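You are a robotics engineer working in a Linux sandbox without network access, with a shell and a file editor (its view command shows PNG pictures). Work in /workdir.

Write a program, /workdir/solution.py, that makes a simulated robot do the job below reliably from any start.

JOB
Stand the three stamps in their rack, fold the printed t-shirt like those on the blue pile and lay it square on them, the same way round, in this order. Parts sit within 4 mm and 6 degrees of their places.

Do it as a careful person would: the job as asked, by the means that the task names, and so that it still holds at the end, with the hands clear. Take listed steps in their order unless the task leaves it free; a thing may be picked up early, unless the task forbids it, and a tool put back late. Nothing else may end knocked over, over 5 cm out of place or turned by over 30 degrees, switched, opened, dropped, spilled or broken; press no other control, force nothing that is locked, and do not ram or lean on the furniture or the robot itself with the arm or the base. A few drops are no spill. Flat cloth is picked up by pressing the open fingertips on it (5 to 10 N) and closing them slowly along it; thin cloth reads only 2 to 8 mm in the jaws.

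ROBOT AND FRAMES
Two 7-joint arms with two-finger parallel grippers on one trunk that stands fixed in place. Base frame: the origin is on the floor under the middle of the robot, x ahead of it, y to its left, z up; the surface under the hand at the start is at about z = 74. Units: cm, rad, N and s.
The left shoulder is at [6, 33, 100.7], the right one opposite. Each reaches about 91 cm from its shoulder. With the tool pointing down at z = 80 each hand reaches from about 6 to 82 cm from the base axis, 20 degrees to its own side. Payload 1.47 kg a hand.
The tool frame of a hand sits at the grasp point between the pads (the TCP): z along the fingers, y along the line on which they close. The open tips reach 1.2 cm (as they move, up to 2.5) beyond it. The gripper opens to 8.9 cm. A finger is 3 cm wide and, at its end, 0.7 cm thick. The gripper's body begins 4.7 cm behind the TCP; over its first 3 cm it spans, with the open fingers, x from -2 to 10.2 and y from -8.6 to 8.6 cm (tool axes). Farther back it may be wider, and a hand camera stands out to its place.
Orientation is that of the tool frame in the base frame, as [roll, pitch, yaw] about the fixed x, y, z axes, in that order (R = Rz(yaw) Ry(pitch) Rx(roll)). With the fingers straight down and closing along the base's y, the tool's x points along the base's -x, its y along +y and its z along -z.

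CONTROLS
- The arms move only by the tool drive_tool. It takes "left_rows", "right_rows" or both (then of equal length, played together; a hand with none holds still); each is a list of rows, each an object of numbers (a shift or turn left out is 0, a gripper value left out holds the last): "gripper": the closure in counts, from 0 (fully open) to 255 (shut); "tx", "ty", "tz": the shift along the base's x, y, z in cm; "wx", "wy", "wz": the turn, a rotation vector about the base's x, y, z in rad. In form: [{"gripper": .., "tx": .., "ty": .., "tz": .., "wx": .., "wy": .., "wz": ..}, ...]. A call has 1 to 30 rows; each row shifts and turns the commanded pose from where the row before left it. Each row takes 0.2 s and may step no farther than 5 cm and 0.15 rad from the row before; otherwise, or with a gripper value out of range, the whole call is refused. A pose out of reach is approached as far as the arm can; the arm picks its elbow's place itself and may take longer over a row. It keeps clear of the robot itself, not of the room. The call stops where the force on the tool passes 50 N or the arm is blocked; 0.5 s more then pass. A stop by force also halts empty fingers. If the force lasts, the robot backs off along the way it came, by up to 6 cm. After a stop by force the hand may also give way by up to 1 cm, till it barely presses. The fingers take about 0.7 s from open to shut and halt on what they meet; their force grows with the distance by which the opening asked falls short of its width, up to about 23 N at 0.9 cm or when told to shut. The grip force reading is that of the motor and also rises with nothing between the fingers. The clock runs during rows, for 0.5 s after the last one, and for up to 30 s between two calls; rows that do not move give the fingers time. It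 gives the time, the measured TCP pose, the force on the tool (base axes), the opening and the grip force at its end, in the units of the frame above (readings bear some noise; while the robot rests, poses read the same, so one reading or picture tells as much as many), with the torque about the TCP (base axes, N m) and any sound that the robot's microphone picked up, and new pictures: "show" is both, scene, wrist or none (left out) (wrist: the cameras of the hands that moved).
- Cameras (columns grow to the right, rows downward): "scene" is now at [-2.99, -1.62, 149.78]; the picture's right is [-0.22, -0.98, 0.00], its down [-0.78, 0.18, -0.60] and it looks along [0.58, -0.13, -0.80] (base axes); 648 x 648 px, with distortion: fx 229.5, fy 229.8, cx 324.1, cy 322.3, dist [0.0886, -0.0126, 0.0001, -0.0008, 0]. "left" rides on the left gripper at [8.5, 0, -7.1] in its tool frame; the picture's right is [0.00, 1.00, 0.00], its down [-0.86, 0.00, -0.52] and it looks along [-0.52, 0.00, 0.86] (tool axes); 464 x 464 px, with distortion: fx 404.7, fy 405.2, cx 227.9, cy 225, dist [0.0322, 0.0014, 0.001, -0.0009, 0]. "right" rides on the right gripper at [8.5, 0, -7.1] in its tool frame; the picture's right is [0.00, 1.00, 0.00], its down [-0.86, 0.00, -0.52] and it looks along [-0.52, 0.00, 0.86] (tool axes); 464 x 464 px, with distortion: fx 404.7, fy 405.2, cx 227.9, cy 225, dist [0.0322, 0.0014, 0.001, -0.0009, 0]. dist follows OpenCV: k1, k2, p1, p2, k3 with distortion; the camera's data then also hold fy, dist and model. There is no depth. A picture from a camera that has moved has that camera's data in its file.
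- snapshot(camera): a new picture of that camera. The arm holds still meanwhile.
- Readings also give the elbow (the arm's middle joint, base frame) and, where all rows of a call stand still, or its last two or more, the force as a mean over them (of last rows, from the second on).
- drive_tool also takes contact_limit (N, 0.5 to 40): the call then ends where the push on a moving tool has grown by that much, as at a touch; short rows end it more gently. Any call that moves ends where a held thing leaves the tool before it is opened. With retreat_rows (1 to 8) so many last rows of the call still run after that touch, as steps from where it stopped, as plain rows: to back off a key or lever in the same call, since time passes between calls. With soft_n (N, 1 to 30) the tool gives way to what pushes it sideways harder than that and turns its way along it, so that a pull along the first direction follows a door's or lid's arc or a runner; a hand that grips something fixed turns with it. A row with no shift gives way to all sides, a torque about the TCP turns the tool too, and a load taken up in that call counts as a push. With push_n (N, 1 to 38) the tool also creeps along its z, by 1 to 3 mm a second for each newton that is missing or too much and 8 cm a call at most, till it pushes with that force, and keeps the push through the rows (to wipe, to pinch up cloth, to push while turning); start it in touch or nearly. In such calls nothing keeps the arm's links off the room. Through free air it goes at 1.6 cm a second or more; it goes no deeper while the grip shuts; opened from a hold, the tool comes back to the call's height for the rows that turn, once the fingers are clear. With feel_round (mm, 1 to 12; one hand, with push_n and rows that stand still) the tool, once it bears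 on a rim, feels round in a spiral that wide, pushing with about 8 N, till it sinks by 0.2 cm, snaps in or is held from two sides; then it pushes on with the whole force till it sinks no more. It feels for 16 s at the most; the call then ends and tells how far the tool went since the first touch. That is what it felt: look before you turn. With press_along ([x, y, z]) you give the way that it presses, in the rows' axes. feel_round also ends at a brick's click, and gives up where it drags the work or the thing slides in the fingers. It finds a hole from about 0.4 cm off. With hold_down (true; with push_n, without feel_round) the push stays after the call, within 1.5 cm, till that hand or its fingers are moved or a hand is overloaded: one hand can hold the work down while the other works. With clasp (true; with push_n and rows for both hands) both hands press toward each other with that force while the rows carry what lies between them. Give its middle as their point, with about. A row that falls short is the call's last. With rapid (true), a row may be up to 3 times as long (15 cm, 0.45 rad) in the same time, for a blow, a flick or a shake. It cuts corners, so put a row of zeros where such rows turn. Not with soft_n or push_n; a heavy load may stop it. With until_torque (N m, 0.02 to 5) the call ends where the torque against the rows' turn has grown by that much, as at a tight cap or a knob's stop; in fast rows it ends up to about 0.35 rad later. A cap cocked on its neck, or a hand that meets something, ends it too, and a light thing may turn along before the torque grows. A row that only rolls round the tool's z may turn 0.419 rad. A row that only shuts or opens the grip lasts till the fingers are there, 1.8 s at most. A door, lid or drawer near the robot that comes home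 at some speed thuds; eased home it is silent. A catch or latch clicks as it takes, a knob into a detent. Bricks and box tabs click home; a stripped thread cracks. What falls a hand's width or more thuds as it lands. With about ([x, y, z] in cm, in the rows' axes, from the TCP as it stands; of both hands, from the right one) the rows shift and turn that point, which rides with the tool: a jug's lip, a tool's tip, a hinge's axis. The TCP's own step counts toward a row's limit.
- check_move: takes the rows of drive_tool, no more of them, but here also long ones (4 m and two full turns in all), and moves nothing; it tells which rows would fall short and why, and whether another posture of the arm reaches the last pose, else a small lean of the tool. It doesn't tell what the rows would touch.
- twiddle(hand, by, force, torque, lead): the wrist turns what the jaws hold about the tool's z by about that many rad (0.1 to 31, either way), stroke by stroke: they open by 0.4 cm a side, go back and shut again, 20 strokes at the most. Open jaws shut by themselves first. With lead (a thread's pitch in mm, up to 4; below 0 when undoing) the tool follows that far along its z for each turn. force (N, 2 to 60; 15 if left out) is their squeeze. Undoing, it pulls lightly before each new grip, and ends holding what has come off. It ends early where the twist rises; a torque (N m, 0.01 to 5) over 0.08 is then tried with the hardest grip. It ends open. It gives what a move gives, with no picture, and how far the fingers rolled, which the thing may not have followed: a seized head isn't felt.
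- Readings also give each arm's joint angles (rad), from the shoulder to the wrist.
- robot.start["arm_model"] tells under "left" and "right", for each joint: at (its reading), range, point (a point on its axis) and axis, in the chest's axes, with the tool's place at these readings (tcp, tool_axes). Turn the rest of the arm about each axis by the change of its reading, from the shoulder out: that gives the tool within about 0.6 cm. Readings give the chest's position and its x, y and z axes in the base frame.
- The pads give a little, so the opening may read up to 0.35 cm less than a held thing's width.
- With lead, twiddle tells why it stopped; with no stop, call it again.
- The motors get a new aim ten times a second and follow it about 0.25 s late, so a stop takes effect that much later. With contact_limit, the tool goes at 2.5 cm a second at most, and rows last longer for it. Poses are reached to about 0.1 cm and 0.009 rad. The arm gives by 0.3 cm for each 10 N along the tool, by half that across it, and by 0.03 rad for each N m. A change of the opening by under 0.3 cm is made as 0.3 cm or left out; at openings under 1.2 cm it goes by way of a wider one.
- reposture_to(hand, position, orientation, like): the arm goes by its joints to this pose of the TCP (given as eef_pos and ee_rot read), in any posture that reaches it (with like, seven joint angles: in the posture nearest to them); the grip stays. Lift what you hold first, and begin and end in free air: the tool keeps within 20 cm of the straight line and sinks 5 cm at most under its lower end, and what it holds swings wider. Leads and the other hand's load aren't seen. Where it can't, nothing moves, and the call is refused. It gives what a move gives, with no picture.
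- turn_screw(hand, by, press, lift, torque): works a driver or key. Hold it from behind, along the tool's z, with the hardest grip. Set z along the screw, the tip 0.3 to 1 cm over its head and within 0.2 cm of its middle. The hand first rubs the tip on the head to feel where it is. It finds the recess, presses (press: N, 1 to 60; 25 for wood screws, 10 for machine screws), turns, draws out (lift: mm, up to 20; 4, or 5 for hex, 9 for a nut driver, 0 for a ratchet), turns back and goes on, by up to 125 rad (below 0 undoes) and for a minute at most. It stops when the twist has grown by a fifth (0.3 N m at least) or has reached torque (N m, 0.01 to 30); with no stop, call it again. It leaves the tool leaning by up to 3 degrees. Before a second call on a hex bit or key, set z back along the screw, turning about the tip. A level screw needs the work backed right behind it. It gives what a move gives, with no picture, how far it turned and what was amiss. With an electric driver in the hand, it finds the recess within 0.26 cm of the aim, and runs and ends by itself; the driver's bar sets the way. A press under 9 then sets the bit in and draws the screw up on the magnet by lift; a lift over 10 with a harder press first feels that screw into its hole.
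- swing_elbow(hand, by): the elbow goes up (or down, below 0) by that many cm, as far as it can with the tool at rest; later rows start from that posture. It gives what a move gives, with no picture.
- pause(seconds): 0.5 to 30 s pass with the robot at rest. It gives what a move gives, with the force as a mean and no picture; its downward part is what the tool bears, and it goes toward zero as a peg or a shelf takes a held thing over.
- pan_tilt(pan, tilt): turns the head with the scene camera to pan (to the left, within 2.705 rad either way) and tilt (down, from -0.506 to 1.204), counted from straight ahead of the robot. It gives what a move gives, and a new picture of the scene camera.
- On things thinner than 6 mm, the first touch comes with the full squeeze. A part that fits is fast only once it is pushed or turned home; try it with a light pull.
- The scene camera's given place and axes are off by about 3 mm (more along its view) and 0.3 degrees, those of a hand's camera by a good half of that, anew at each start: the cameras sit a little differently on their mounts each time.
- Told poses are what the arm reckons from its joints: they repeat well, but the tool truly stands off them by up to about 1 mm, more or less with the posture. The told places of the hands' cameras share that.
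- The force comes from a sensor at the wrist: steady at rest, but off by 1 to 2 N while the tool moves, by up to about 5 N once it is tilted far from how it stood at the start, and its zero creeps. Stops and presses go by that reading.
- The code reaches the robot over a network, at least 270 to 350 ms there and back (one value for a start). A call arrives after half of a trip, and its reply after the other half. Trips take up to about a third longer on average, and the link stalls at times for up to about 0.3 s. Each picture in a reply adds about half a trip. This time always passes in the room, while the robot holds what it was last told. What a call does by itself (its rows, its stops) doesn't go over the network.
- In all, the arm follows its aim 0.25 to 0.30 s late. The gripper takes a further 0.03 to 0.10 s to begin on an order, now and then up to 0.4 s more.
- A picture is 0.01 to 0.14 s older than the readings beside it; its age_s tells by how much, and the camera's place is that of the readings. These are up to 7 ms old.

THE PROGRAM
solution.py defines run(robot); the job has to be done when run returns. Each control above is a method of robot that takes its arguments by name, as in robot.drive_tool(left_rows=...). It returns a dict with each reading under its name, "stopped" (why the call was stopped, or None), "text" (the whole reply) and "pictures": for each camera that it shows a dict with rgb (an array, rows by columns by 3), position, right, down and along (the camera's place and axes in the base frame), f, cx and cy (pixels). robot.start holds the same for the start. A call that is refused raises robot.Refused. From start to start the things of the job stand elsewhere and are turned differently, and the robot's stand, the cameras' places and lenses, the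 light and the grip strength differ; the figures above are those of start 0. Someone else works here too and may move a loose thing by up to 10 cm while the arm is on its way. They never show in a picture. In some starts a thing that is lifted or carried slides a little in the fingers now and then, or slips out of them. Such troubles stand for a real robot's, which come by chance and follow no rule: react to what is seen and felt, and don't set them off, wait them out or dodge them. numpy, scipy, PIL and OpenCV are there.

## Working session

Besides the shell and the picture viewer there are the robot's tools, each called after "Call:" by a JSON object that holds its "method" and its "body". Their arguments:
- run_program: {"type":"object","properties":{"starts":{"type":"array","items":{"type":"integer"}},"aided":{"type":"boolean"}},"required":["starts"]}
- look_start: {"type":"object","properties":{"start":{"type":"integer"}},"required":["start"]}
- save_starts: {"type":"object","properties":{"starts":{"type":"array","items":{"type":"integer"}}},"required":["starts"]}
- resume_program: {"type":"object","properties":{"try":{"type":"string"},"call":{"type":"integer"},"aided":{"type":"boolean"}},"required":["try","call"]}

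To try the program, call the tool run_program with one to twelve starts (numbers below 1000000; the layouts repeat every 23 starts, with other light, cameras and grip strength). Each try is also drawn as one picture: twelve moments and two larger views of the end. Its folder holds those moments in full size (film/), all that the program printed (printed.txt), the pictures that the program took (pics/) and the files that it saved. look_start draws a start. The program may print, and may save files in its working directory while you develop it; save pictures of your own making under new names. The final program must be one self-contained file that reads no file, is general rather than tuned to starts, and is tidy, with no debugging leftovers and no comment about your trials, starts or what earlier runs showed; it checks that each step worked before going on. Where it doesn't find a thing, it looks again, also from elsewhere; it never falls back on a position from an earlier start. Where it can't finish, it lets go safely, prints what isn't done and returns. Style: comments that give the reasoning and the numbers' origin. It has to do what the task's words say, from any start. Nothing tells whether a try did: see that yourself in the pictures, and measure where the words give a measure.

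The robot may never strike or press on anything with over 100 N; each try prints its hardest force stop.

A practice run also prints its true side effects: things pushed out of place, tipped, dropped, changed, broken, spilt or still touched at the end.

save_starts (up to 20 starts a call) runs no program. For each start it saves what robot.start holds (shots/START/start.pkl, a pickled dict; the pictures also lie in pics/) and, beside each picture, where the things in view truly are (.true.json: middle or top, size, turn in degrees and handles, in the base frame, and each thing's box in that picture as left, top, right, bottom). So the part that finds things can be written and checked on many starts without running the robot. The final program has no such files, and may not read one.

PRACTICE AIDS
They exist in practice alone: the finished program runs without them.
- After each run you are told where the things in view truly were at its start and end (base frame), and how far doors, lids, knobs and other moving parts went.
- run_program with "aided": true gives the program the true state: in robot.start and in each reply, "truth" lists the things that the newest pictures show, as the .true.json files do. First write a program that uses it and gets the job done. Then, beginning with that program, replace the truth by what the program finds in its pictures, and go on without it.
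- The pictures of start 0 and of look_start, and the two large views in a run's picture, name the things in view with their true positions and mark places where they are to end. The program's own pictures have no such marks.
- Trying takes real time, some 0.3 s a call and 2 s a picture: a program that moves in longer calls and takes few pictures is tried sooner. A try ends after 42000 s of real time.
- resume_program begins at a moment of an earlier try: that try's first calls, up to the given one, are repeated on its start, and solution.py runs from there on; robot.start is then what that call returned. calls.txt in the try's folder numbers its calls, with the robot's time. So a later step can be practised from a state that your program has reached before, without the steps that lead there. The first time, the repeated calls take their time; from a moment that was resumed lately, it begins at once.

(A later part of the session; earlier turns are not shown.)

```bash
cd /workdir/dev; cat p1_base.py
```

```text
"""Stand three stamps in their rack, then fold the t-shirt and lay it on its pile.

Lengths are in cm, angles in degrees and forces in N, all in the robot's base frame.
"""
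from collections import namedtuple
from functools import cached_property, partial
from itertools import product

import cv2
import numpy as np
from scipy import ndimage
from scipy.interpolate import CubicHermiteSpline
from scipy.spatial.transform import Rotation

# ------------------------------------------------------------------------------ robot

HANDS = ("left", "right")
TABLE = 74.0
TABLE_WIDTH = 140.0
SHOULDER = {"left": np.array([6, 33, 100.7]), "right": np.array([6, -33, 100.7])}
MIRROR = {"left": -1, "right": 1}  # the arms' joints count in mirrored senses
FULL_OPENING = 8.9
CAMERA_ON_TOOL = np.array([8.5, 0, -7.1])
CAMERA_SLANT = 31.0  # between a hand camera's view and the fingers

# From the arm model: the wrist's middle lies 24.7 cm behind the TCP and 7.6 cm off the
# tool's axis, and upper arm and forearm add up to 64.9 cm, of which 2 are kept in hand.
WRIST_BEHIND, WRIST_ASIDE, MAX_STRETCH = 24.7, 7.6, 62.9

# High and to the side, where a hand hides nothing on the table from the head camera.
PARKED = {"left": ((36, 36, 116), 90), "right": ((36, -48, 116), -90)}


class Trouble(Exception):
    """A step failed and could not be put right."""


class Mishap(Trouble):
    """A step was broken off, but may work after a fresh look."""


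# One corner of a hand's path. The hand gets there in rows of at most `step` cm, while its
# fingers go to `opening` (None: they stay).
Waypoint = namedtuple("Waypoint", "pos rot opening step", defaults=(None, 4.5))


def spin(vector):
    """The rotation matrix of a rotation vector."""
    return Rotation.from_rotvec(vector, degrees=True).as_matrix()


def wrap(angle, period=360):
    """The angle of least size that equals `angle` up to whole periods."""
    return (angle + period / 2) % period - period / 2


def bearing(vector):
    return np.degrees(np.arctan2(vector[1], vector[0]))


def flat(points):
    """Points as complex numbers x + iy, which makes turning many of them a product."""
    points = np.asarray(points, float)
    return points[..., 0] + 1j * points[..., 1]


def heading(yaw):
    return np.exp(1j * np.radians(yaw))


def tool(yaw, lean=0.0):
    """Fingers down, the camera looking towards `yaw`; `lean` swings the tips that way."""
    return spin([0, 0, yaw]) @ spin([0, -lean, 0]) @ np.diag([-1.0, 1.0, -1.0])


def tip_length(opening):
    """How far the tips reach beyond the TCP (the fingers swing on links as they shut)."""
    return np.interp(opening, [0, 4.4, 7.0, FULL_OPENING], [2.4, 2.35, 1.75, 1.2])


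def tips_at(point, rot, opening=0.0, step=4.5):
    """The waypoint that brings the middle between the fingertips to `point`."""
    return Waypoint(np.asarray(point) - tip_length(opening) * rot[:, 2], rot, opening, step)


def raised(way, height, step=4.5):
    return way._replace(pos=way.pos + np.array([0, 0, height]), step=step)


def stretch(hand, way):
    """The least distance from shoulder to wrist that a pose needs."""
    arm = way.pos - WRIST_BEHIND * way.rot[:, 2] - SHOULDER[hand]
    along = arm @ way.rot[:, 2]
    return np.hypot(along, np.linalg.norm(arm - along * way.rot[:, 2]) - WRIST_ASIDE)


def drawn_in(hand, way):
    """A waypoint in free air, moved level towards the shoulder until it is in easy reach."""
    inward = (SHOULDER[hand] - way.pos) * (1, 1, 0)
    excess = max(0.0, stretch(hand, way) - MAX_STRETCH + 1)
    return way._replace(pos=way.pos + 1.2 * excess * inward / np.linalg.norm(inward))


def wrist_roll(hand, way):
    """The last joint's angle with the elbow up. It ends at 175 either way, which is where
    the hand camera faces the shoulder."""
    yaw = bearing(way.rot[:, 1]) - 90
    return wrap(MIRROR[hand] * (bearing(way.pos - SHOULDER[hand]) - yaw) - 180)


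class Place(namedtuple("Place", "x y z yaw")):
    """Where a thing stands: the origin of its own axes and its turn about the vertical."""

    @property
    def pos(self):
        return np.array(self[:3], float)

    def to_base(self, points):
        return np.asarray(points, float) @ spin([0, 0, self.yaw]).T + self.pos

    def to_own(self, points):
        return (np.asarray(points, float) - self.pos) @ spin([0, 0, self.yaw])

    def shifted(self, by):
        return Place(*(self.pos + by), self.yaw)

    def at(self, x, y, z, turn=0.0):
        """The place at its own x and y, on the level z."""
        return Place(*self.to_base((x, y, 0))[:2], z, self.yaw + turn)


class Arms:
    """Moves the hands through waypoints and keeps the latest readings."""

    def __init__(self, robot):
        self.robot = robot
        self.reading = robot.start
        self.table_colour = {name: Picture(data).table_colour()
                             for name, data in robot.start["pictures"].items()}

    def pose(self, hand):
        rot = Rotation.from_euler("xyz", self.reading[hand + "_ee_rot"]).as_matrix()
        return Waypoint(np.array(self.reading[hand + "_eef_pos"]), rot)

    def opening(self, hand):
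        return self.reading[hand + "_gripper_width"]

    def picture(self, camera):
        """The picture that came with the last move if it is unused, else a new one."""
        data = self.reading.get("pictures", {}).pop(camera, None)
        if data is None:
            data = self.robot.snapshot(camera=camera)["pictures"][camera]
        picture = Picture(data, self.table_colour[camera])
        if camera in HANDS:
            picture.hide_fingers(self.pose(camera), self.opening(camera))
        return picture

    def rows(self, paths, split=True):
        """Rows that take each hand from where it is through its path, all in step."""
        rows = {hand + "_rows": [] for hand in paths}
        at = {hand: self.pose(hand) for hand in paths}
        for ways in zip(*paths.values()):
            legs, count = {}, 1
            for hand, way in zip(paths, ways):
                shift = way.pos - at[hand].pos
                turn = Rotation.from_matrix(way.rot @ at[hand].rot.T).as_rotvec()
                legs[hand], at[hand] = np.r_[shift, turn], way
                if split:  # a row may turn by 0.15 rad at most
                    need = max(np.linalg.norm(shift) / way.step, np.linalg.norm(turn) / 0.14)
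                    count = max(count, int(np.ceil(need)))
            for hand, way in zip(paths, ways):
                row = dict(zip(("tx", "ty", "tz", "wx", "wy", "wz"),
                               (legs[hand] / count).tolist()))
                if way.opening is not None:
                    row["gripper"] = int(round(255 * (1 - way.opening / FULL_OPENING)))
                rows[hand + "_rows"] += [row] * count
        return rows

    def can_follow(self, paths):
        reply = self.robot.check_move(**self.rows(paths, split=False))
        return "would fall short" not in reply["text"]

    def follow(self, paths, show=None, **options):
        """Drive along {hand: [waypoints]}. False if something stopped the move."""
        rows = self.rows(paths)
        count = len(next(iter(rows.values())))
        for first in range(0, count, 30):
            if show and first + 30 >= count:
                options["show"] = show
            part = {name: some[first:first + 30] for name, some in rows.items()}
            self.reading = self.robot.drive_tool(**part, **options)
            if self.reading["stopped"]:
                return False
        return True

    def move(self, hand, *ways, **options):
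        return self.follow({hand: ways}, **options)

    def is_at(self, hand, way, within=0.6):
        now = self.pose(hand)
        turn = Rotation.from_matrix(way.rot @ now.rot.T).magnitude()
        return np.linalg.norm(way.pos - now.pos) < within and turn < 0.05

    def set_fingers(self, hands, opening, **options):
        self.follow({hand: [self.pose(hand)._replace(opening=opening)] * 2 for hand in hands},
                    **options)

    def open_wide(self, hand):
        """Wide open, the fingers hide least from the hand's camera."""
        if self.opening(hand) < FULL_OPENING - 0.5:
            self.set_fingers([hand], FULL_OPENING)

    def swing(self, hand, way):
        """Go through free air by the joints, to the posture with the elbow up. That keeps
        the elbows off the wall and off each other, and the joints away from their ends.
        False if the pose is not reached."""
        like = [np.radians(MIRROR[hand] * bearing(way.pos - SHOULDER[hand])),
                0.3, 0.0, 1.7, 0.0, 1.2, np.radians(wrist_roll(hand, way))]
        try:
            self.reading = self.robot.reposture_to(
                hand=hand, position=[float(value) for value in way.pos],
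                orientation=Rotation.from_matrix(way.rot).as_euler("xyz").tolist(),
                like=[float(angle) for angle in like])
        except self.robot.Refused:
            if not self.can_follow({hand: [way]}):
                return False
            self.move(hand, way)
        if way.opening is not None and abs(way.opening - self.opening(hand)) > 0.3:
            self.set_fingers([hand], way.opening)
        return self.is_at(hand, way)

    def rise(self, hands, height):
        """Lift the hands to `height` over the table, where they are lower."""
        lacks = {hand: TABLE + height - self.pose(hand).pos[2] for hand in hands}
        paths = {hand: [raised(self.pose(hand), min(lack, 5)),
                        drawn_in(hand, raised(self.pose(hand), lack))]
                 for hand, lack in lacks.items() if lack > 1}
        if paths:
            self.follow(paths)

    def travel(self, hand, way):
        """A swing may sag by 5 cm, so it starts from a height where that hits nothing."""
        self.rise([hand], 16)
        if not self.swing(hand, way):
            raise Trouble(f"the {hand} hand cannot get to {np.round(way.pos)}")

    def park(self, hand):
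        pos, yaw = PARKED[hand]
        way = Waypoint(np.array(pos, float), tool(yaw))
        if not self.is_at(hand, way):
            self.travel(hand, way)

    def look_down(self, hand, point, distance, yaw):
        """A hand picture of `point` from `distance` away: from straight above if the arm
        gets there, else from as little aslant towards the shoulder as it needs."""
        outward = bearing(point - SHOULDER[hand])
        for slant in range(0, 50, 5):
            tilt = spin(spin([0, 0, outward]) @ [0, -slant, 0])
            rot = tilt @ tool(yaw, -CAMERA_SLANT)
            way = Waypoint(point + distance * tilt[:, 2] - rot @ CAMERA_ON_TOOL, rot)
            if stretch(hand, way) < MAX_STRETCH - 1:
                break
        self.travel(hand, way)
        return self.picture(hand)


# ---------------------------------------------------------------------------- pictures

def box_corners(half_x, half_y, low, high):
    return np.array(list(product((-half_x, half_x), (-half_y, half_y), (low, high))), float)


def fill_hull(image, pixels, value=1):
    """Paint the convex hull of some points, to a sixteenth of a pixel."""
    hull = cv2.convexHull(np.round(np.clip(pixels, -5000, 5000) * 16).astype(np.int32))
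    cv2.fillConvexPoly(image, hull, value, shift=4)


def sample(image, pixels):
    """The image's values at (column, row) positions; 0 outside it."""
    return ndimage.map_coordinates(image, [pixels[..., 1], pixels[..., 0]], order=1)


class Picture:
    """A camera picture with its geometry.

    Colours are log ratios, taken against the bare table's in the same camera, so that
    neither shade nor colour cast matters. Against the table, wood is redder (red over green)
    by 0.2 to 0.3 and the cloth bluer (blue over red) by 0.75; the limits lie halfway.
    """

    def __init__(self, data, table_colour=(0.0, 0.0)):
        self.origin = np.array(data["position"], float)
        self.axes = np.array([data["right"], data["down"], data["along"]], float)
        self.focal = np.array([data["f"], data.get("fy", data["f"])])
        self.centre = np.array([data["cx"], data["cy"]])
        self.distortion = data.get("dist", np.zeros(5))
        rgb = np.asarray(data["rgb"], np.float32)
        self.light = np.log(rgb.mean(axis=2) + 4)
        red, green, blue = cv2.split(np.log(cv2.GaussianBlur(rgb, (0, 0), 0.8) + 4))
        self.redness = red - green - table_colour[0]
        self.blueness = blue - red - table_colour[1]
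        self.clear = np.ones(self.light.shape, np.float32)  # 0 where a finger is in the way

    def project(self, points):
        local = (np.asarray(points, float) - self.origin) @ self.axes.T
        depth = np.maximum(local[..., 2], 0.1)
        # The lens model bends back far outside the picture, so stop short of that.
        x, y = (np.clip(local[..., axis] / depth, -1.6, 1.6) for axis in (0, 1))
        k1, k2, p1, p2, k3 = self.distortion
        r2 = x * x + y * y
        gain = 1 + r2 * (k1 + r2 * (k2 + r2 * k3))
        bent = np.stack([x * gain + 2 * p1 * x * y + p2 * (r2 + 2 * x * x),
                         y * gain + 2 * p2 * x * y + p1 * (r2 + 2 * y * y)], axis=-1)
        return bent * self.focal + self.centre

    def onto_level(self, points, z):
        """Where the lines of sight through `points` meet the level z."""
        rays = np.asarray(points, float) - self.origin
        return self.origin + rays * (z - self.origin[2]) / rays[..., 2:]

    def hide_fingers(self, pose, opening):
        """Mask each finger: 3 cm wide, 0.7 cm thick at its tip, thicker towards its links."""
        tip, inner = tip_length(opening), opening / 2 - 0.1
        sections = ((tip + 0.1, 1.4, 1.0), (tip - 1.2, 1.7, 1.6), (tip - 6.5, 2.0, 4.5))
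        for side in (-1, 1):
            corners = [(x, side * y, z) for z, half, thick in sections
                       for x in (-half, half) for y in (inner, inner + thick)]
            fill_hull(self.clear, self.project(corners @ pose.rot.T + pose.pos), 0)

    @cached_property
    def slopes(self):
        """Slopes (across, down) of lightness and redness. The broad slopes are taken off,
        because shadows have soft edges and things sharp ones."""
        return [[ndimage.gaussian_filter(image, 1.1, order=order)
                 - ndimage.gaussian_filter(image, 4.0, order=order) for order in ((0, 1), (1, 0))]
                for image in (self.light, 2 * self.redness)]

    def edge_strength(self, pixels, along):
        """From 0 to 1, for edges in the directions `along`. It levels off at steps of more
        than about a fifth, so that no single strong edge rules a fit."""
        power = sum((sample(across, pixels) * along[:, 1] - sample(down, pixels) * along[:, 0]) ** 2
                    for across, down in self.slopes)
        return power ** 0.75 / (power ** 0.75 + 0.045 ** 1.5)

    def table_colour(self):
        """Most of what is bright within the arms' reach is bare table."""
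        plan = Plan(self, (65, -10, TABLE), 40, 1)
        light = plan.of(self.light)
        bright = plan.seen & (light > np.percentile(light[plan.seen], 90) - 0.3)
        return [np.median(plan.of(colour)[bright]) for colour in (self.redness, self.blueness)]


class Plan:
    """A picture redrawn as seen from above: a square of the level through `middle`, reaching
    `radius` to each side, with `scale` cells per cm. Columns run along x, rows along y."""

    def __init__(self, picture, middle, radius, scale):
        self.picture, self.scale = picture, scale
        self.corner = np.asarray(middle, float) - (radius, radius, 0)
        cells = np.arange(int(2 * radius * scale) + 1)
        self.points = self.to_base(np.stack(np.meshgrid(cells, cells), axis=-1))
        self.pixels = picture.project(self.points)
        self.seen = self.of(picture.clear) > 0.99

    def of(self, image):
        return sample(image, self.pixels)

    def to_base(self, cells):
        flat = np.asarray(cells, float) / self.scale
        return self.corner + np.concatenate([flat, np.zeros_like(flat[..., :1])], axis=-1)

    def to_cells(self, points):
        """The cells behind `points`, as the camera sees them."""
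        level = self.picture.onto_level(points, self.corner[2])
        return (level - self.corner)[..., :2] * self.scale

    def bare(self):
        """The table's own colour."""
        red, blue = (ndimage.median_filter(self.of(colour), 3)
                     for colour in (self.picture.redness, self.picture.blueness))
        return self.seen & (np.abs(red) < 0.05) & (np.abs(blue + 0.02) < 0.09)

    def wood(self):
        return self.seen & (self.of(self.picture.redness) > 0.12)

    def cloth(self):
        """The lit white arms are as blue as the cloth's blurred edge, but never fully blue."""
        blue = self.seen * self.of(self.picture.blueness)
        return (blue > 0.36) & ndimage.binary_dilation(blue > 0.55, iterations=self.scale + 1)

    def silhouette(self, place, shape):
        """The cells hidden by a thing. Its shape is a list of convex parts, given by corners."""
        image = np.zeros(self.seen.shape, np.uint8)
        for corners in shape:
            fill_hull(image, self.to_cells(place.to_base(corners)))
        return image > 0

    def grown(self, mask, by):
        """The mask widened by `by` cm all round."""
        return ndimage.distance_transform_edt(~mask) <= by * self.scale


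class Table(namedtuple("Table", "front right left")):
    """The table's edges: x of the front one, y of the two sides."""

    def holds(self, points):
        x, y = points[..., 0], points[..., 1]
        return (x > self.front) & (y > self.right) & (y < self.left)


def find_table(picture):
    plan = Plan(picture, (60, -15, TABLE), 100, 2)
    labels, _ = ndimage.label(ndimage.binary_opening(plan.bare(), iterations=2))
    ahead = labels[np.linalg.norm(plan.points[..., :2] - (60, -15), axis=-1) < 45]
    if not ahead.any():
        return None
    x, y, _ = plan.points[labels == np.bincount(ahead[ahead > 0]).argmax()].T
    # The top's front face has the same colour; seen from the head it adds about 1.3 cm.
    front = np.percentile(x[np.abs(y + 15) < 40], 0.3) + 1.3
    # The walls have much the table's colour. Only the front right corner shows against the
    # floor, so the left edge goes by the table's width.
    right = y[(x > front) & (x < front + 8)].min()
    return Table(front, right, right + TABLE_WIDTH)
```

```bash
cd /workdir/dev; cat p2_stamps.py
```

```text
# ----------------------------------------------------------------------- seeing stamps

# Sizes as close hand pictures show them, as boxes (half x, half y, bottom, top) in each
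# thing's own axes, whose origin is the middle of its underside.
STAMP_BLOCK = (2.3, 2.0, 0.0, 1.6)
STAMP_HANDLE = (1.0, 1.4, 1.6, 4.6)
STAMP_SHAPE = [box_corners(*STAMP_BLOCK), box_corners(*STAMP_HANDLE)]
# Its edges (half x, half y, height, corner): the block's are rounded by about 1.5 mm and the
# handle's by 4 mm, so they show a little inside the boxes.
STAMP_RINGS = ((2.25, 1.95, 0.03, 0.25), (2.26, 1.96, 1.55, 0.25), (0.92, 1.32, 4.45, 0.45))
RACK = (3.3, 9.6, 0.0, 2.0)
RACK_SHAPE = [box_corners(*RACK)]
POCKET = (2.4, 2.1, 0.0, 1.0)  # so a stamp has 1 mm of play on each side
POCKET_FLOORS = ((0, -6.2, 1.0), (0, 0, 1.0), (0, 6.2, 1.0))
RIM = TABLE + RACK[3]


def pockets_of(rack):
    return [Place(*floor, rack.yaw) for floor in rack.to_base(POCKET_FLOORS)]


def fallen_shape(turn, tilt):
    """A stamp that has fallen over, with its handle pointing along the place's x."""
    block, handle = ((corners - (0, 0, STAMP_BLOCK[3])) @ spin([0, 0, turn]) @ spin([0, -tilt, 0])
                     for corners in STAMP_SHAPE)
    return [corners - (0, 0, block[:, 2].min()) for corners in (block, handle)]


def match_outline(plan, evidence, shape, near, within, turns=180):
    """Search turns and places up to `within` from `near` for where a wooden thing's outline
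    fits best. `evidence` is 1 on wood, -1 off it and 0 where that is not known. Gives the
    place and the share of the thing's area that agrees, less any wood just around it."""
    best = (None, -1.0)
    allowed = np.linalg.norm(plan.points[..., :2] - near[:2], axis=-1) <= within
    centre = np.round((near - plan.corner)[:2] * plan.scale).astype(int)
    for yaw in range(0, turns, 5):
        inside = plan.silhouette(Place(*plan.to_base(centre)[:2], near[2], yaw), shape)
        around = plan.grown(inside, 1.0)
        left, top, width, height = cv2.boundingRect(around.astype(np.uint8))
        window = np.s_[top:top + height, left:left + width]
        anchor = (int(centre[0] - left), int(centre[1] - top))
        agrees, spills = (cv2.filter2D(image, -1, mask[window].astype(np.float32), anchor=anchor,
                                       borderType=cv2.BORDER_CONSTANT)
                          for image, mask in ((evidence, inside),
                                              (np.maximum(evidence, 0), around & ~inside)))
        score = np.where(allowed, (agrees - spills) / inside.sum(), -1)
        cell = np.unravel_index(score.argmax(), score.shape)
        if score[cell] > best[1]:
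            best = (Place(*plan.points[cell][:2], near[2], yaw), score[cell])
    return best


def evidence_of(mask, plan, table):
    """The floor is wooden too, so nothing is known where it is the background."""
    known = plan.seen & table.holds(plan.picture.onto_level(plan.points, TABLE))
    return (known * (2.0 * mask - 1)).astype(np.float32)


def wood_or_rubber(plan):
    """A fallen stamp may show its face: blue like the cloth, but small and next to wood."""
    wood, blue = plan.wood(), plan.seen & (plan.of(plan.picture.blueness) > 0.2)
    shirt = plan.grown(~plan.grown(plan.seen & ~blue, 2.5) & blue, 4)
    rubber = blue & ~shirt & plan.grown(wood, 4)
    return wood | ~plan.grown(~plan.grown(wood | rubber, 0.6), 0.6) & plan.grown(rubber, 1.5)


def ring(half_x, half_y, z, trim):
    """Edge marks every 1.5 mm along a level rectangle's sides, leaving out `trim` at each
    corner. A mark is two points close together, which give its place and direction."""
    marks = []
    for side in (-1, 1):
        marks += [[(side * half_x, y, z), (side * half_x, y + 0.05, z)]
                  for y in np.arange(trim - half_y, half_y - trim, 0.15)]
        marks += [[(x, side * half_y, z), (x + 0.05, side * half_y, z)]
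                  for x in np.arange(trim - half_x, half_x - trim, 0.15)]
    return np.array(marks)


def hidden_by(picture, points, place, box, margin):
    """Which points have the box, grown by `margin`, between them and the camera."""
    eye = place.to_own(picture.origin)
    rays = place.to_own(points) - eye
    corners = box_corners(*box)
    hits = (np.stack([corners[0] - margin, corners[-1] + margin])[:, None] - eye) / (rays + 1e-9)
    enters, leaves = hits.min(axis=0).max(axis=1), hits.max(axis=0).min(axis=1)
    return (enters < leaves) & (enters < 1)


def stamp_marks(picture, stamp):
    """The stamp's edges that the camera sees."""
    marks = stamp.to_base(np.concatenate([ring(*sizes) for sizes in STAMP_RINGS]))
    return marks[~hidden_by(picture, marks[:, 0], stamp, STAMP_BLOCK, -0.07)
                 & ~hidden_by(picture, marks[:, 0], stamp, STAMP_HANDLE, -0.2)]


def rack_marks(picture, rack, stamps=()):
    """The rack's edges that the camera sees: its top and foot, the pockets' rims and floors."""
    marks = rack.to_base(np.concatenate([ring(*RACK[:2], z, 0.15) for z in RACK[2:]]))
    marks = [marks[~hidden_by(picture, marks[:, 0], rack, RACK, -0.01)]]
    for pocket in pockets_of(rack):
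        floor, rim = (pocket.to_base(ring(*POCKET[:2], z, 0.15)) for z in POCKET[2:])
        at_rim = pocket.to_own(picture.onto_level(floor[:, 0], rim[0, 0, 2]))
        marks += [rim, floor[(np.abs(at_rim[:, :2]) < POCKET[:2]).all(axis=1)]]
    marks = np.concatenate(marks)
    for stamp, box in product(stamps, (STAMP_BLOCK, STAMP_HANDLE)):
        marks = marks[~hidden_by(picture, marks[:, 0], stamp, box, 0.25)]
    return marks


def fit_edges(picture, place, marks, slack, turn_slack=0.0):
    """Shift a thing by up to `slack` and turn it by up to `turn_slack` until its edge marks lie
    on the picture's edges. Gives the new place and the edges' mean strength there (0 to 1)."""
    marks = marks[sample(picture.clear, picture.project(marks[:, 0])) > 0.99]
    if len(marks) < 20:
        return place, 0.0
    along = np.diff(picture.project(marks), axis=1)[:, 0]
    along /= np.linalg.norm(along, axis=1, keepdims=True)
    own = place.to_own(marks[:, 0])
    # A first grid of 1.5 pixels cannot step over an edge; two finer ones follow.
    step = 1.5 * np.linalg.norm(place.pos - picture.origin) / picture.focal[0]
    turn_step = np.degrees(step / np.abs(own[:, :2]).max())
    counts = int(np.ceil(slack / step)), int(np.ceil(turn_slack / turn_step))
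    for _ in range(3):
        shifts, turns = (size * np.arange(-count, count + 1)
                         for size, count in zip((step, turn_step), counts))
        shifts = np.array(list(product(shifts, shifts, [0])))
        trials = []
        for turn in turns:
            turned = place._replace(yaw=place.yaw + turn)
            pixels = picture.project(turned.to_base(own) + shifts[:, None])
            strengths = picture.edge_strength(pixels, along).mean(axis=1)
            trials.append((strengths.max(), turned.shifted(shifts[strengths.argmax()])))
        strength, place = max(trials)
        step, turn_step, counts = step / 3, turn_step / 3, (2, 2 if turn_slack else 0)
    return place, strength


def fit_stamp(picture, stamp, slack, turn_slack=0.0):
    return fit_edges(picture, stamp, stamp_marks(picture, stamp), slack, turn_slack)


def spot_rack(picture, table, near, within):
    """The rack's rough place, or None."""
    plan = Plan(picture, (*near[:2], RIM), within + 14, 2 if within > 20 else 4)
    rack, score = match_outline(plan, evidence_of(plan.wood(), plan, table), RACK_SHAPE,
                                np.array([*near[:2], TABLE]), within)
    return rack if score > 0.45 else None


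def spot_loose_stamps(picture, table, rack, seated):
    """Rough places of stamp-sized pieces of wood outside the rack, the clearest first."""
    plan = Plan(picture, (60, 0, RIM), 65, 3)
    light = plan.of(picture.light)
    # The shirts' print is as red as wood, but much lighter than a stamp (0.9 under the table).
    wood = evidence_of(wood_or_rubber(plan), plan, table) > 0
    wood &= ndimage.gaussian_filter(light, 1) < np.median(light[plan.bare()]) - 0.45
    wood &= ~plan.grown(plan.silhouette(rack, RACK_SHAPE), 1.0)
    for pocket in seated:
        wood &= ~plan.grown(plan.silhouette(pocket, STAMP_SHAPE), 1.0)
    # Jars stand along the wall, beyond any reach with the fingers down.
    wood &= np.min([np.linalg.norm((plan.points - shoulder)[..., :2], axis=-1)
                    for shoulder in SHOULDER.values()], axis=0) < 84
    depth = ndimage.gaussian_filter(ndimage.distance_transform_edt(wood) / plan.scale, 1.0)
    spots = []
    while depth.max() > 1.1 and len(spots) < 5:  # a whole stamp is 2 cm deep
        spots.append(plan.points[np.unravel_index(depth.argmax(), depth.shape)])
        depth[np.linalg.norm(plan.points - spots[-1], axis=-1) < 3.8] = 0
    return spots


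def spot_stamp(picture, table, rack, near):
    """The place of the stamp at about `near` (None if there is none) and whether it stands."""
    plan, near = Plan(picture, (*near[:2], RIM), 10, 8), np.array([*near[:2], TABLE])
    evidence = evidence_of(wood_or_rubber(plan), plan, table)
    evidence *= ~plan.grown(plan.silhouette(rack, RACK_SHAPE), 0.3)
    stamp, outline = match_outline(plan, evidence, STAMP_SHAPE, near, 3.0)
    stamp, edges = max((fit_stamp(picture, stamp._replace(yaw=stamp.yaw + turn), 0.3, 6)
                        for turn in (0, 90)), key=lambda fit: fit[1])
    note('spot_stamp', stamp, outline, edges)  #DEV
    if outline > 0.4 and edges > 0.56:  # edges score 0.62 or more standing, 0.5 or less fallen
        return stamp, True
    # It rests on one of the block's sides, or on an edge of the block and one of the handle.
    stamp, outline = max((match_outline(plan, evidence, fallen_shape(*lie), near, 3.0, 360)
                          for lie in ((0, 90), (0, 115), (90, 102))), key=lambda fit: fit[1])
    note('fallen', stamp, outline)  #DEV
    return (stamp if outline > 0.35 else None), False


def spot_change(before, after):
    """The middle of a stamp-sized change on the rack between two (picture, rack) pairs, or None.
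    Both were taken from the same place over the rack, so the hand's shadow cancels."""
    grid = np.stack(np.meshgrid(np.arange(-7, 7, 0.2), np.arange(-13, 13, 0.2), [3.0]), -1)[:, :, 0]
    change, seen = 0, 1
    for sign, (picture, rack) in zip((-1, 1), (before, after)):
        pixels = picture.project(rack.to_base(grid))
        change += sign * sample(picture.light, pixels)
        seen *= sample(picture.clear, pixels) > 0.99
    changed = seen * (np.abs(change - np.median(change)) > 0.15)
    share = ndimage.gaussian_filter(changed.astype(float), 7)  # 1.4 cm
    share *= (np.abs(grid[..., :2]) < np.add(RACK[:2], 1)).all(axis=-1)
    middle = after[1].to_base(grid[np.unravel_index(share.argmax(), share.shape)])
    note('on rack', share.max(), middle)  #DEV
    return middle if share.max() > 0.62 else None  # a stamp changes 0.7 or more


def holds_stamp(picture, pocket):
    """A seated stamp shows its handle's top; the grain of an empty floor scores half that."""
    top = pocket.to_base(ring(*STAMP_RINGS[-1]))
    strength = fit_edges(picture, pocket, top, 0.1)[1]
    note('handle', strength)  #DEV
    return strength > 0.34


# ---------------------------------------------------------------------- placing stamps

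class StampJob:
    """Puts the stamps into the rack with the left hand, on whose side they stand."""

    HAND = "left"
    CARRY = 7.6  # a carried stamp's height: 2 cm over the handles of those in the rack

    def __init__(self, arms, table):
        self.arms, self.table = arms, table
        self.rack = None
        self.filled = []  # indices of the pockets that hold a stamp
        self.tidy_view = None  # a picture of the rack with nothing but those on it, and its place

    @property
    def seated(self):
        return [pockets_of(self.rack)[index] for index in self.filled]

    def run(self):
        """Each round looks at how things stand, and then does one thing about it."""
        in_vain = 0
        for rounds_left in range(14, -1, -1):  # a stamp that drops may take three more rounds
            stray = self.inspect_rack()
            if len(self.filled) == 3:
                return
            if rounds_left == 0 or in_vain == 2:
                break
            if stray is not None and self.take_off_rack(stray):
                continue
            stamp, stands = self.find_stamp()
            if stands:
                self.transfer(stamp)
            elif stamp is not None:
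                self.stand_up(stamp)
            else:
                in_vain += 1
        raise Trouble(f"only {len(self.filled)} of the stamps are in the rack")

    def overviews(self):
        """Pictures to search in: first the head's, then the hand's from several places."""
        self.arms.park(self.HAND)
        yield self.arms.picture("scene")
        for back, right in ((22, 35), (22, 55), (22, 18), (40, 35)):
            point = np.array([self.table.front + back, self.table.left - right, TABLE])
            yield self.look_at(point, 45)

    def look_at(self, point, distance, across=None):
        """`across` is the yaw of a thing whose y axis should run across the picture."""
        yaw = bearing(point - SHOULDER[self.HAND]) + 125  # keeps the wrist off its ends
        if across is not None:
            yaw += wrap(across - yaw, 180)
        return self.arms.look_down(self.HAND, point, distance, yaw)

    def rack_guesses(self):
        if self.rack is not None:
            yield self.rack
        for picture in self.overviews():
            rack = spot_rack(picture, self.table, (60, 15), 50)
            if rack is not None:
                yield rack

    def inspect_rack(self):
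        """Measure the rack from close above and check the stamps that were put in it. Gives the
        spot where one has dropped onto it, or None."""
        self.arms.open_wide(self.HAND)
        for guess in self.rack_guesses():
            picture = self.look_at(guess.pos, 30, across=guess.yaw)
            rack = spot_rack(picture, self.table, guess, 3.0)
            if rack is None:
                continue
            rack = rack._replace(yaw=guess.yaw + wrap(rack.yaw - guess.yaw, 180))
            stamps = [pockets_of(rack)[index] for index in self.filled]
            rack, fit = fit_edges(picture, rack, rack_marks(picture, rack, stamps), 0.7, 4)
            note('rack', rack, fit)  #DEV
            if fit > 0.4:
                self.rack = rack
                if self.tidy_view is None:
                    self.filled = list(range(3))
                sure = [index for index, pocket in zip(self.filled, self.seated)
                        if holds_stamp(picture, pocket)]
                if self.tidy_view is None or len(sure) > self.tidy_view[2]:
                    self.tidy_view = picture, rack, len(sure)
                self.filled = sure
                return spot_change(self.tidy_view[:2], (picture, rack))
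        raise Trouble("the rack was not found")

    def find_stamp(self):
        for overview in self.overviews():
            for spot in spot_loose_stamps(overview, self.table, self.rack, self.seated):
                stamp, stands = spot_stamp(self.look_at(spot, 27), self.table, self.rack, spot)
                if stamp is not None:
                    return stamp, stands
        return None, False

    @staticmethod
    def grip_on(stamp, turn, lean):
        """The hand's pose on a stamp's handle, the lowest corner of the tips 5 mm over the
        block. The fingers shut along the stamp's y at a `turn` of 0 or 180, else along x."""
        rot = tool(stamp.yaw + turn, lean)
        tips = 0.5 + 1.2 * abs(np.sin(np.radians(lean))) + STAMP_BLOCK[3]
        middle = stamp.pos + (0, 0, tips + 1.1 * np.cos(np.radians(lean)))
        return Waypoint(middle - (tip_length(0) - 1.1) * rot[:, 2], rot)

    def choose_grip(self, stamp, pocket):
        """The grip that reaches both stamp and pocket with the least lean and turning. A far
        place is reached by leaning, and the stamp stays upright if both leans are the same."""
        options = []
        for turn, flip, lean in product(range(0, 360, 90), (0, 180), (0, -12, 12, -22, 20, -35)):
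            ends = (self.grip_on(stamp, turn, lean), self.grip_on(pocket, turn + flip, lean))
            rolls = [wrist_roll(self.HAND, way) for way in ends]
            need = max(stretch(self.HAND, raised(way, height))
                       for way in ends for height in (0, self.CARRY))
            if need < MAX_STRETCH and max(np.abs(rolls)) < 150:
                cost = 5 * abs(lean) + abs(rolls[0] - rolls[1]) + 0.3 * max(np.abs(rolls))
                options.append((cost, turn, flip, lean))
        if not options:
            raise Trouble("a stamp or its pocket is out of reach")
        return min(options)[1:]

    def transfer(self, stamp):
        """One go at bringing a stamp to a pocket. The caller looks at what came of it."""
        # The farthest pocket first: a leaning hand then has no stamp beneath it.
        index = max((index for index in range(3) if index not in self.filled), key=lambda index:
                    np.linalg.norm(pockets_of(self.rack)[index].pos - SHOULDER[self.HAND]))
        turn, flip, lean = self.choose_grip(stamp, pockets_of(self.rack)[index])
        note('grip', index, turn, flip, lean)  #DEV
        handle = 2 * STAMP_HANDLE[1 if turn % 180 == 0 else 0]
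        held = self.pick(stamp, turn, lean, handle)
        if held and self.insert(held, index, turn + flip, lean):
            self.filled.append(index)
        elif held and held.is_held():
            self.set_down(self.grip_on(stamp, turn, lean))
        self.let_go()

    def let_go(self):
        opening = min(self.arms.opening(self.HAND) + 1.4, FULL_OPENING)
        now = self.arms.pose(self.HAND)._replace(opening=opening)
        self.arms.move(self.HAND, now, now, now, raised(now, 4, step=2), raised(now, 12))

    def seize(self, grip):
        """Come down on a fallen stamp with the fingers wide. True if they shut on something."""
        arms = self.arms
        arms.travel(self.HAND, drawn_in(self.HAND, raised(grip, 12)._replace(opening=7.5)))
        arms.move(self.HAND, raised(grip, 6), grip, contact_limit=4)
        arms.move(self.HAND, *[arms.pose(self.HAND)._replace(opening=width)
                               for width in (6, 5, 4, 3, 0, 0)], show="wrist")
        note('seize', arms.opening(self.HAND))  #DEV
        return 1.5 < arms.opening(self.HAND) < 2 * RACK[0] - 0.5

    def stand_up(self, stamp):
        """Take a fallen stamp by the sides of its block and tip it back by 80 degrees, from
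        where it settles on its face. The camera lets the hand lean 25 degrees to its side."""
        middle = stamp.to_base((0, 0, 2.1))
        grip, tipped = (Waypoint(middle - 1.2 * rot[:, 2], rot)
                        for rot in (tool(stamp.yaw + 180, lean) for lean in (25, -55)))
        if abs(wrist_roll(self.HAND, grip)) > 140 or stretch(self.HAND, grip) > MAX_STRETCH:
            # The hand cannot get there, so this go only turns the stamp by a quarter.
            grip = Waypoint(middle + (0, 0, 1.2), tool(stamp.yaw))
            if abs(wrist_roll(self.HAND, grip)) > 90:
                grip = grip._replace(rot=tool(stamp.yaw + 180))
            tipped = grip._replace(
                rot=spin([0, 0, -90 * np.sign(wrist_roll(self.HAND, grip))]) @ grip.rot)
        if self.seize(grip):
            self.set_down(tipped)
        self.let_go()

    def take_off_rack(self, spot):
        """Bring a stamp that has dropped onto the rack back to the table, however it lies. The
        fingers shut across the rack, clear of the stamps in it. False if they catch nothing."""
        grip = min((tips_at((*spot[:2], RIM + 0.3 + abs(lean) / 50), tool(self.rack.yaw + turn, lean))
                    for turn, lean in product((-90, 90), (0, -15, 15, -30))),
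                   key=lambda way: (max(stretch(self.HAND, way), MAX_STRETCH),
                                    abs(wrist_roll(self.HAND, way)) > 90))._replace(opening=None)
        caught = self.seize(grip)
        if caught:
            self.set_down(raised(grip, TABLE - RIM))
        self.let_go()
        return caught

    def pick(self, stamp, turn, lean, handle):
        """Shut the fingers on the handle. Gives the held stamp, or None if it is not there."""
        arms, opening = self.arms, handle + 1.8
        arms.travel(self.HAND, drawn_in(self.HAND, raised(self.grip_on(stamp, turn, lean), 11)))
        above = raised(self.grip_on(stamp, turn, lean), self.CARRY, step=1.5)
        arms.move(self.HAND, above._replace(opening=opening), above, show="wrist")
        # The rack will be seen from this same height, so the camera's own error cancels.
        stamp, fit = fit_stamp(arms.picture(self.HAND), stamp, 0.6, 4)
        note('pick', stamp, fit)  #DEV
        if fit < 0.42:
            return None
        grip = self.grip_on(stamp, turn, lean)
        if not arms.move(self.HAND, raised(grip, 3.5), grip, contact_limit=5, show="wrist"):
            return None
        # Someone may have moved it meanwhile.
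        if fit_stamp(arms.picture(self.HAND), stamp, 0.2)[1] < 0.35:
            return None
        arms.move(self.HAND, *[arms.pose(self.HAND)._replace(opening=width)
                               for width in (handle + 0.6, handle - 0.2, 0, 0)], show="wrist")
        if abs(arms.opening(self.HAND) - handle) > 0.35:
            return None
        # Shutting has moved the stamp to the middle between the fingers, and only that way.
        picture, across = arms.picture(self.HAND), grip.rot[:, 1]
        centred, _ = fit_stamp(picture, stamp, 0.5)
        held = HeldStamp(arms, self.HAND, picture,
                         stamp.shifted((centred.pos - stamp.pos) @ across * across))
        note('held', held.offset, (centred.pos - stamp.pos) @ grip.rot, _)  #DEV
        return held

    def carry_to(self, goal):
        """Carry at a level by rows, turning the way round that the wrist allows."""
        start = self.arms.pose(self.HAND)
        turn = bearing(goal.rot[:, 1]) - bearing(start.rot[:, 1])
        by_wrist = MIRROR[self.HAND] * (wrist_roll(self.HAND, start) - wrist_roll(self.HAND, goal))
        turn = by_wrist + wrap(turn - by_wrist)
        lifted = raised(start, goal.pos[2] - start.pos[2], step=1.5)
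        path = [Waypoint(lifted.pos + share * (goal.pos - lifted.pos),
                         spin([0, 0, share * turn]) @ start.rot, step=2.5)
                for share in (1 / 3, 2 / 3, 1)]
        if dev_drop(self, lifted, path): return False  #DEV
        return self.arms.move(self.HAND, lifted, *path, goal, goal, show="wrist")

    def insert(self, held, index, turn, lean):
        """Bring the held stamp down into a pocket. False if it is not seated."""
        arms = self.arms
        # Of the four corners to lead with, first those that the arm reaches best.
        corners = sorted(product((-1, 1), (-1, 1), [0]), key=lambda corner: stretch(
            self.HAND, self.way_in(self.grip_on(pockets_of(self.rack)[index], turn, lean),
                                   pockets_of(self.rack)[index], corner)[0]))
        for corner in corners[:2]:
            pockets = pockets_of(self.rack)
            above = self.grip_on(pockets[index]._replace(z=TABLE + self.CARRY), turn, lean)
            arrived = self.carry_to(above)
            picture = arms.picture(self.HAND)
            if not arrived or not held.is_held() or abs(held.slid_by(picture)) > 0.15:
                return False
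            marks = rack_marks(picture, self.rack, [held.place()] + self.seated)
            marks = marks[np.linalg.norm(marks[:, 0] - pockets[index].pos, axis=1) < 8]
            pocket, fit = fit_edges(picture, pockets[index], marks, 0.8)
            note('pocket', pocket.pos - pockets[index].pos, fit)  #DEV
            if fit < 0.42:
                return False
            arms.move(self.HAND, *self.way_in(held.pose_for(pocket), pocket, corner), contact_limit=6, show="wrist")
            if not held.is_held():
                return False
            height = held.place().z - held.slid_by(arms.picture(self.HAND)) - pocket.z
            note('down', height, corner)  #DEV
            if abs(height) < 0.35:
                return True
        return False

    @staticmethod
    def way_in(seated, pocket, corner):
        """The hand's path to its pose `seated`. The play is no more than the arm's own error,
        so the stamp goes in corner first: tilted, it dips that corner in well clear of the
        walls, slides it into the pocket's corner, comes upright about it and sinks."""
        pivot = pocket.to_base(np.multiply(corner, STAMP_BLOCK[:3]))
        axis = np.cross((0, 0, 1), spin([0, 0, pocket.yaw]) @ corner)

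        def way(slope, from_walls, depth, step):
            turn = spin(slope * axis)
            target = pocket.to_base(np.multiply(corner, np.subtract(POCKET[:3], from_walls))
                                    + (0, 0, POCKET[3] - depth))
            return Waypoint(target + turn @ (seated.pos - pivot), turn @ seated.rot, step=step)

        # With a slope of 9 degrees and that corner 3.5 mm deep, the other corners stay 2.5 mm
        # over the rim. Each waypoint comes twice, as the arm would cut the corners otherwise.
        ways = (way(9, 0.55, -0.5, 1.5), way(9, 0.55, 0.35, 0.4), way(9, -0.05, 0.35, 0.3),
                way(0, -0.03, 0.35, 0.25), way(0, 0.02, 1.4, 0.25))
        return [way for way in ways for _ in range(2)]

    def set_down(self, wish):
        """Lower the held stamp until it touches, with the hand's pose as near to `wish` as bare
        table and the arm allow. A leaning hand needs room under its body too."""
        plan = Plan(self.arms.picture("scene"), (*wish.pos[:2], TABLE), 35, 1)
        bare = plan.bare() & self.table.holds(plan.points)
        low = ~plan.grown(~ndimage.binary_closing(bare | plan.cloth()), 5) * 1.0
        options = [(np.inf, wish)]
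        for spot, turn in product(plan.points[~plan.grown(~bare, 5)][::3], range(-180, 180, 30)):
            way = Waypoint(np.array([*spot[:2], wish.pos[2]]), spin([0, 0, turn]) @ wish.rot)
            body = spot - np.outer((7, 14), way.rot[:, 2] * (1, 1, 0))
            # Under 25 cm of stretch the elbow is bent as far as it goes.
            if (25 < stretch(self.HAND, way) < MAX_STRETCH - 2
                    and abs(wrist_roll(self.HAND, way)) < 120
                    and sample(low, plan.to_cells(body)).all()):
                options.append((np.linalg.norm(way.pos - wish.pos) + 0.1 * abs(turn), way))
        way = min(options, key=lambda option: option[0])[1]
        self.carry_to(raised(way, self.CARRY))
        self.arms.move(self.HAND, raised(way, -0.5, step=0.4), contact_limit=4)


class HeldStamp:
    """A stamp that rides with the hand."""

    def __init__(self, arms, hand, picture, stamp):
        self.arms, self.hand = arms, hand
        pose = arms.pose(hand)
        self.opening = arms.opening(hand)
        self.offset = (stamp.pos - pose.pos) @ pose.rot
        # The flat pads have squared the stamp to the fingers.
        self.turn = 90 * round((stamp.yaw - bearing(pose.rot[:, 1])) / 90)
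        shape = np.zeros(picture.light.shape, np.uint8)
        fill_hull(shape, picture.project(stamp.to_base(STAMP_SHAPE[1])))
        shape = (ndimage.binary_dilation(shape, iterations=5)
                 & ndimage.binary_erosion(picture.clear, iterations=4))
        self.pixels = np.argwhere(shape)[:, ::-1].astype(float)
        self.edges = self.level_edges(picture, 0)

    def level_edges(self, picture, rows):
        return picture.edge_strength(self.pixels + (0, rows), np.array([[1.0, 0.0]]))

    def slid_by(self, picture):
        """How far the stamp has slid down. The camera rides with the hand, so the stamp's edges
        stay put unless it does; a centimetre moves the handle's up by about 25 rows."""
        shift = max(range(-60, 2), key=lambda rows:
                    np.corrcoef(self.edges, self.level_edges(picture, rows))[0, 1])
        note('slid', shift)  #DEV
        return -shift / 25

    def is_held(self):
        return abs(self.arms.opening(self.hand) - self.opening) < 0.4

    def place(self):
        pose = self.arms.pose(self.hand)
        return Place(*(pose.pos + pose.rot @ self.offset), bearing(pose.rot[:, 1]) + self.turn)

    def pose_for(self, goal):
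        """The hand's pose that has the stamp at `goal`, or half a turn from it."""
        pose, now = self.arms.pose(self.hand), self.place()
        turn = spin([0, 0, wrap(goal.yaw - now.yaw, 180)])
        return Waypoint(goal.pos + turn @ (pose.pos - now.pos), turn @ pose.rot)
```

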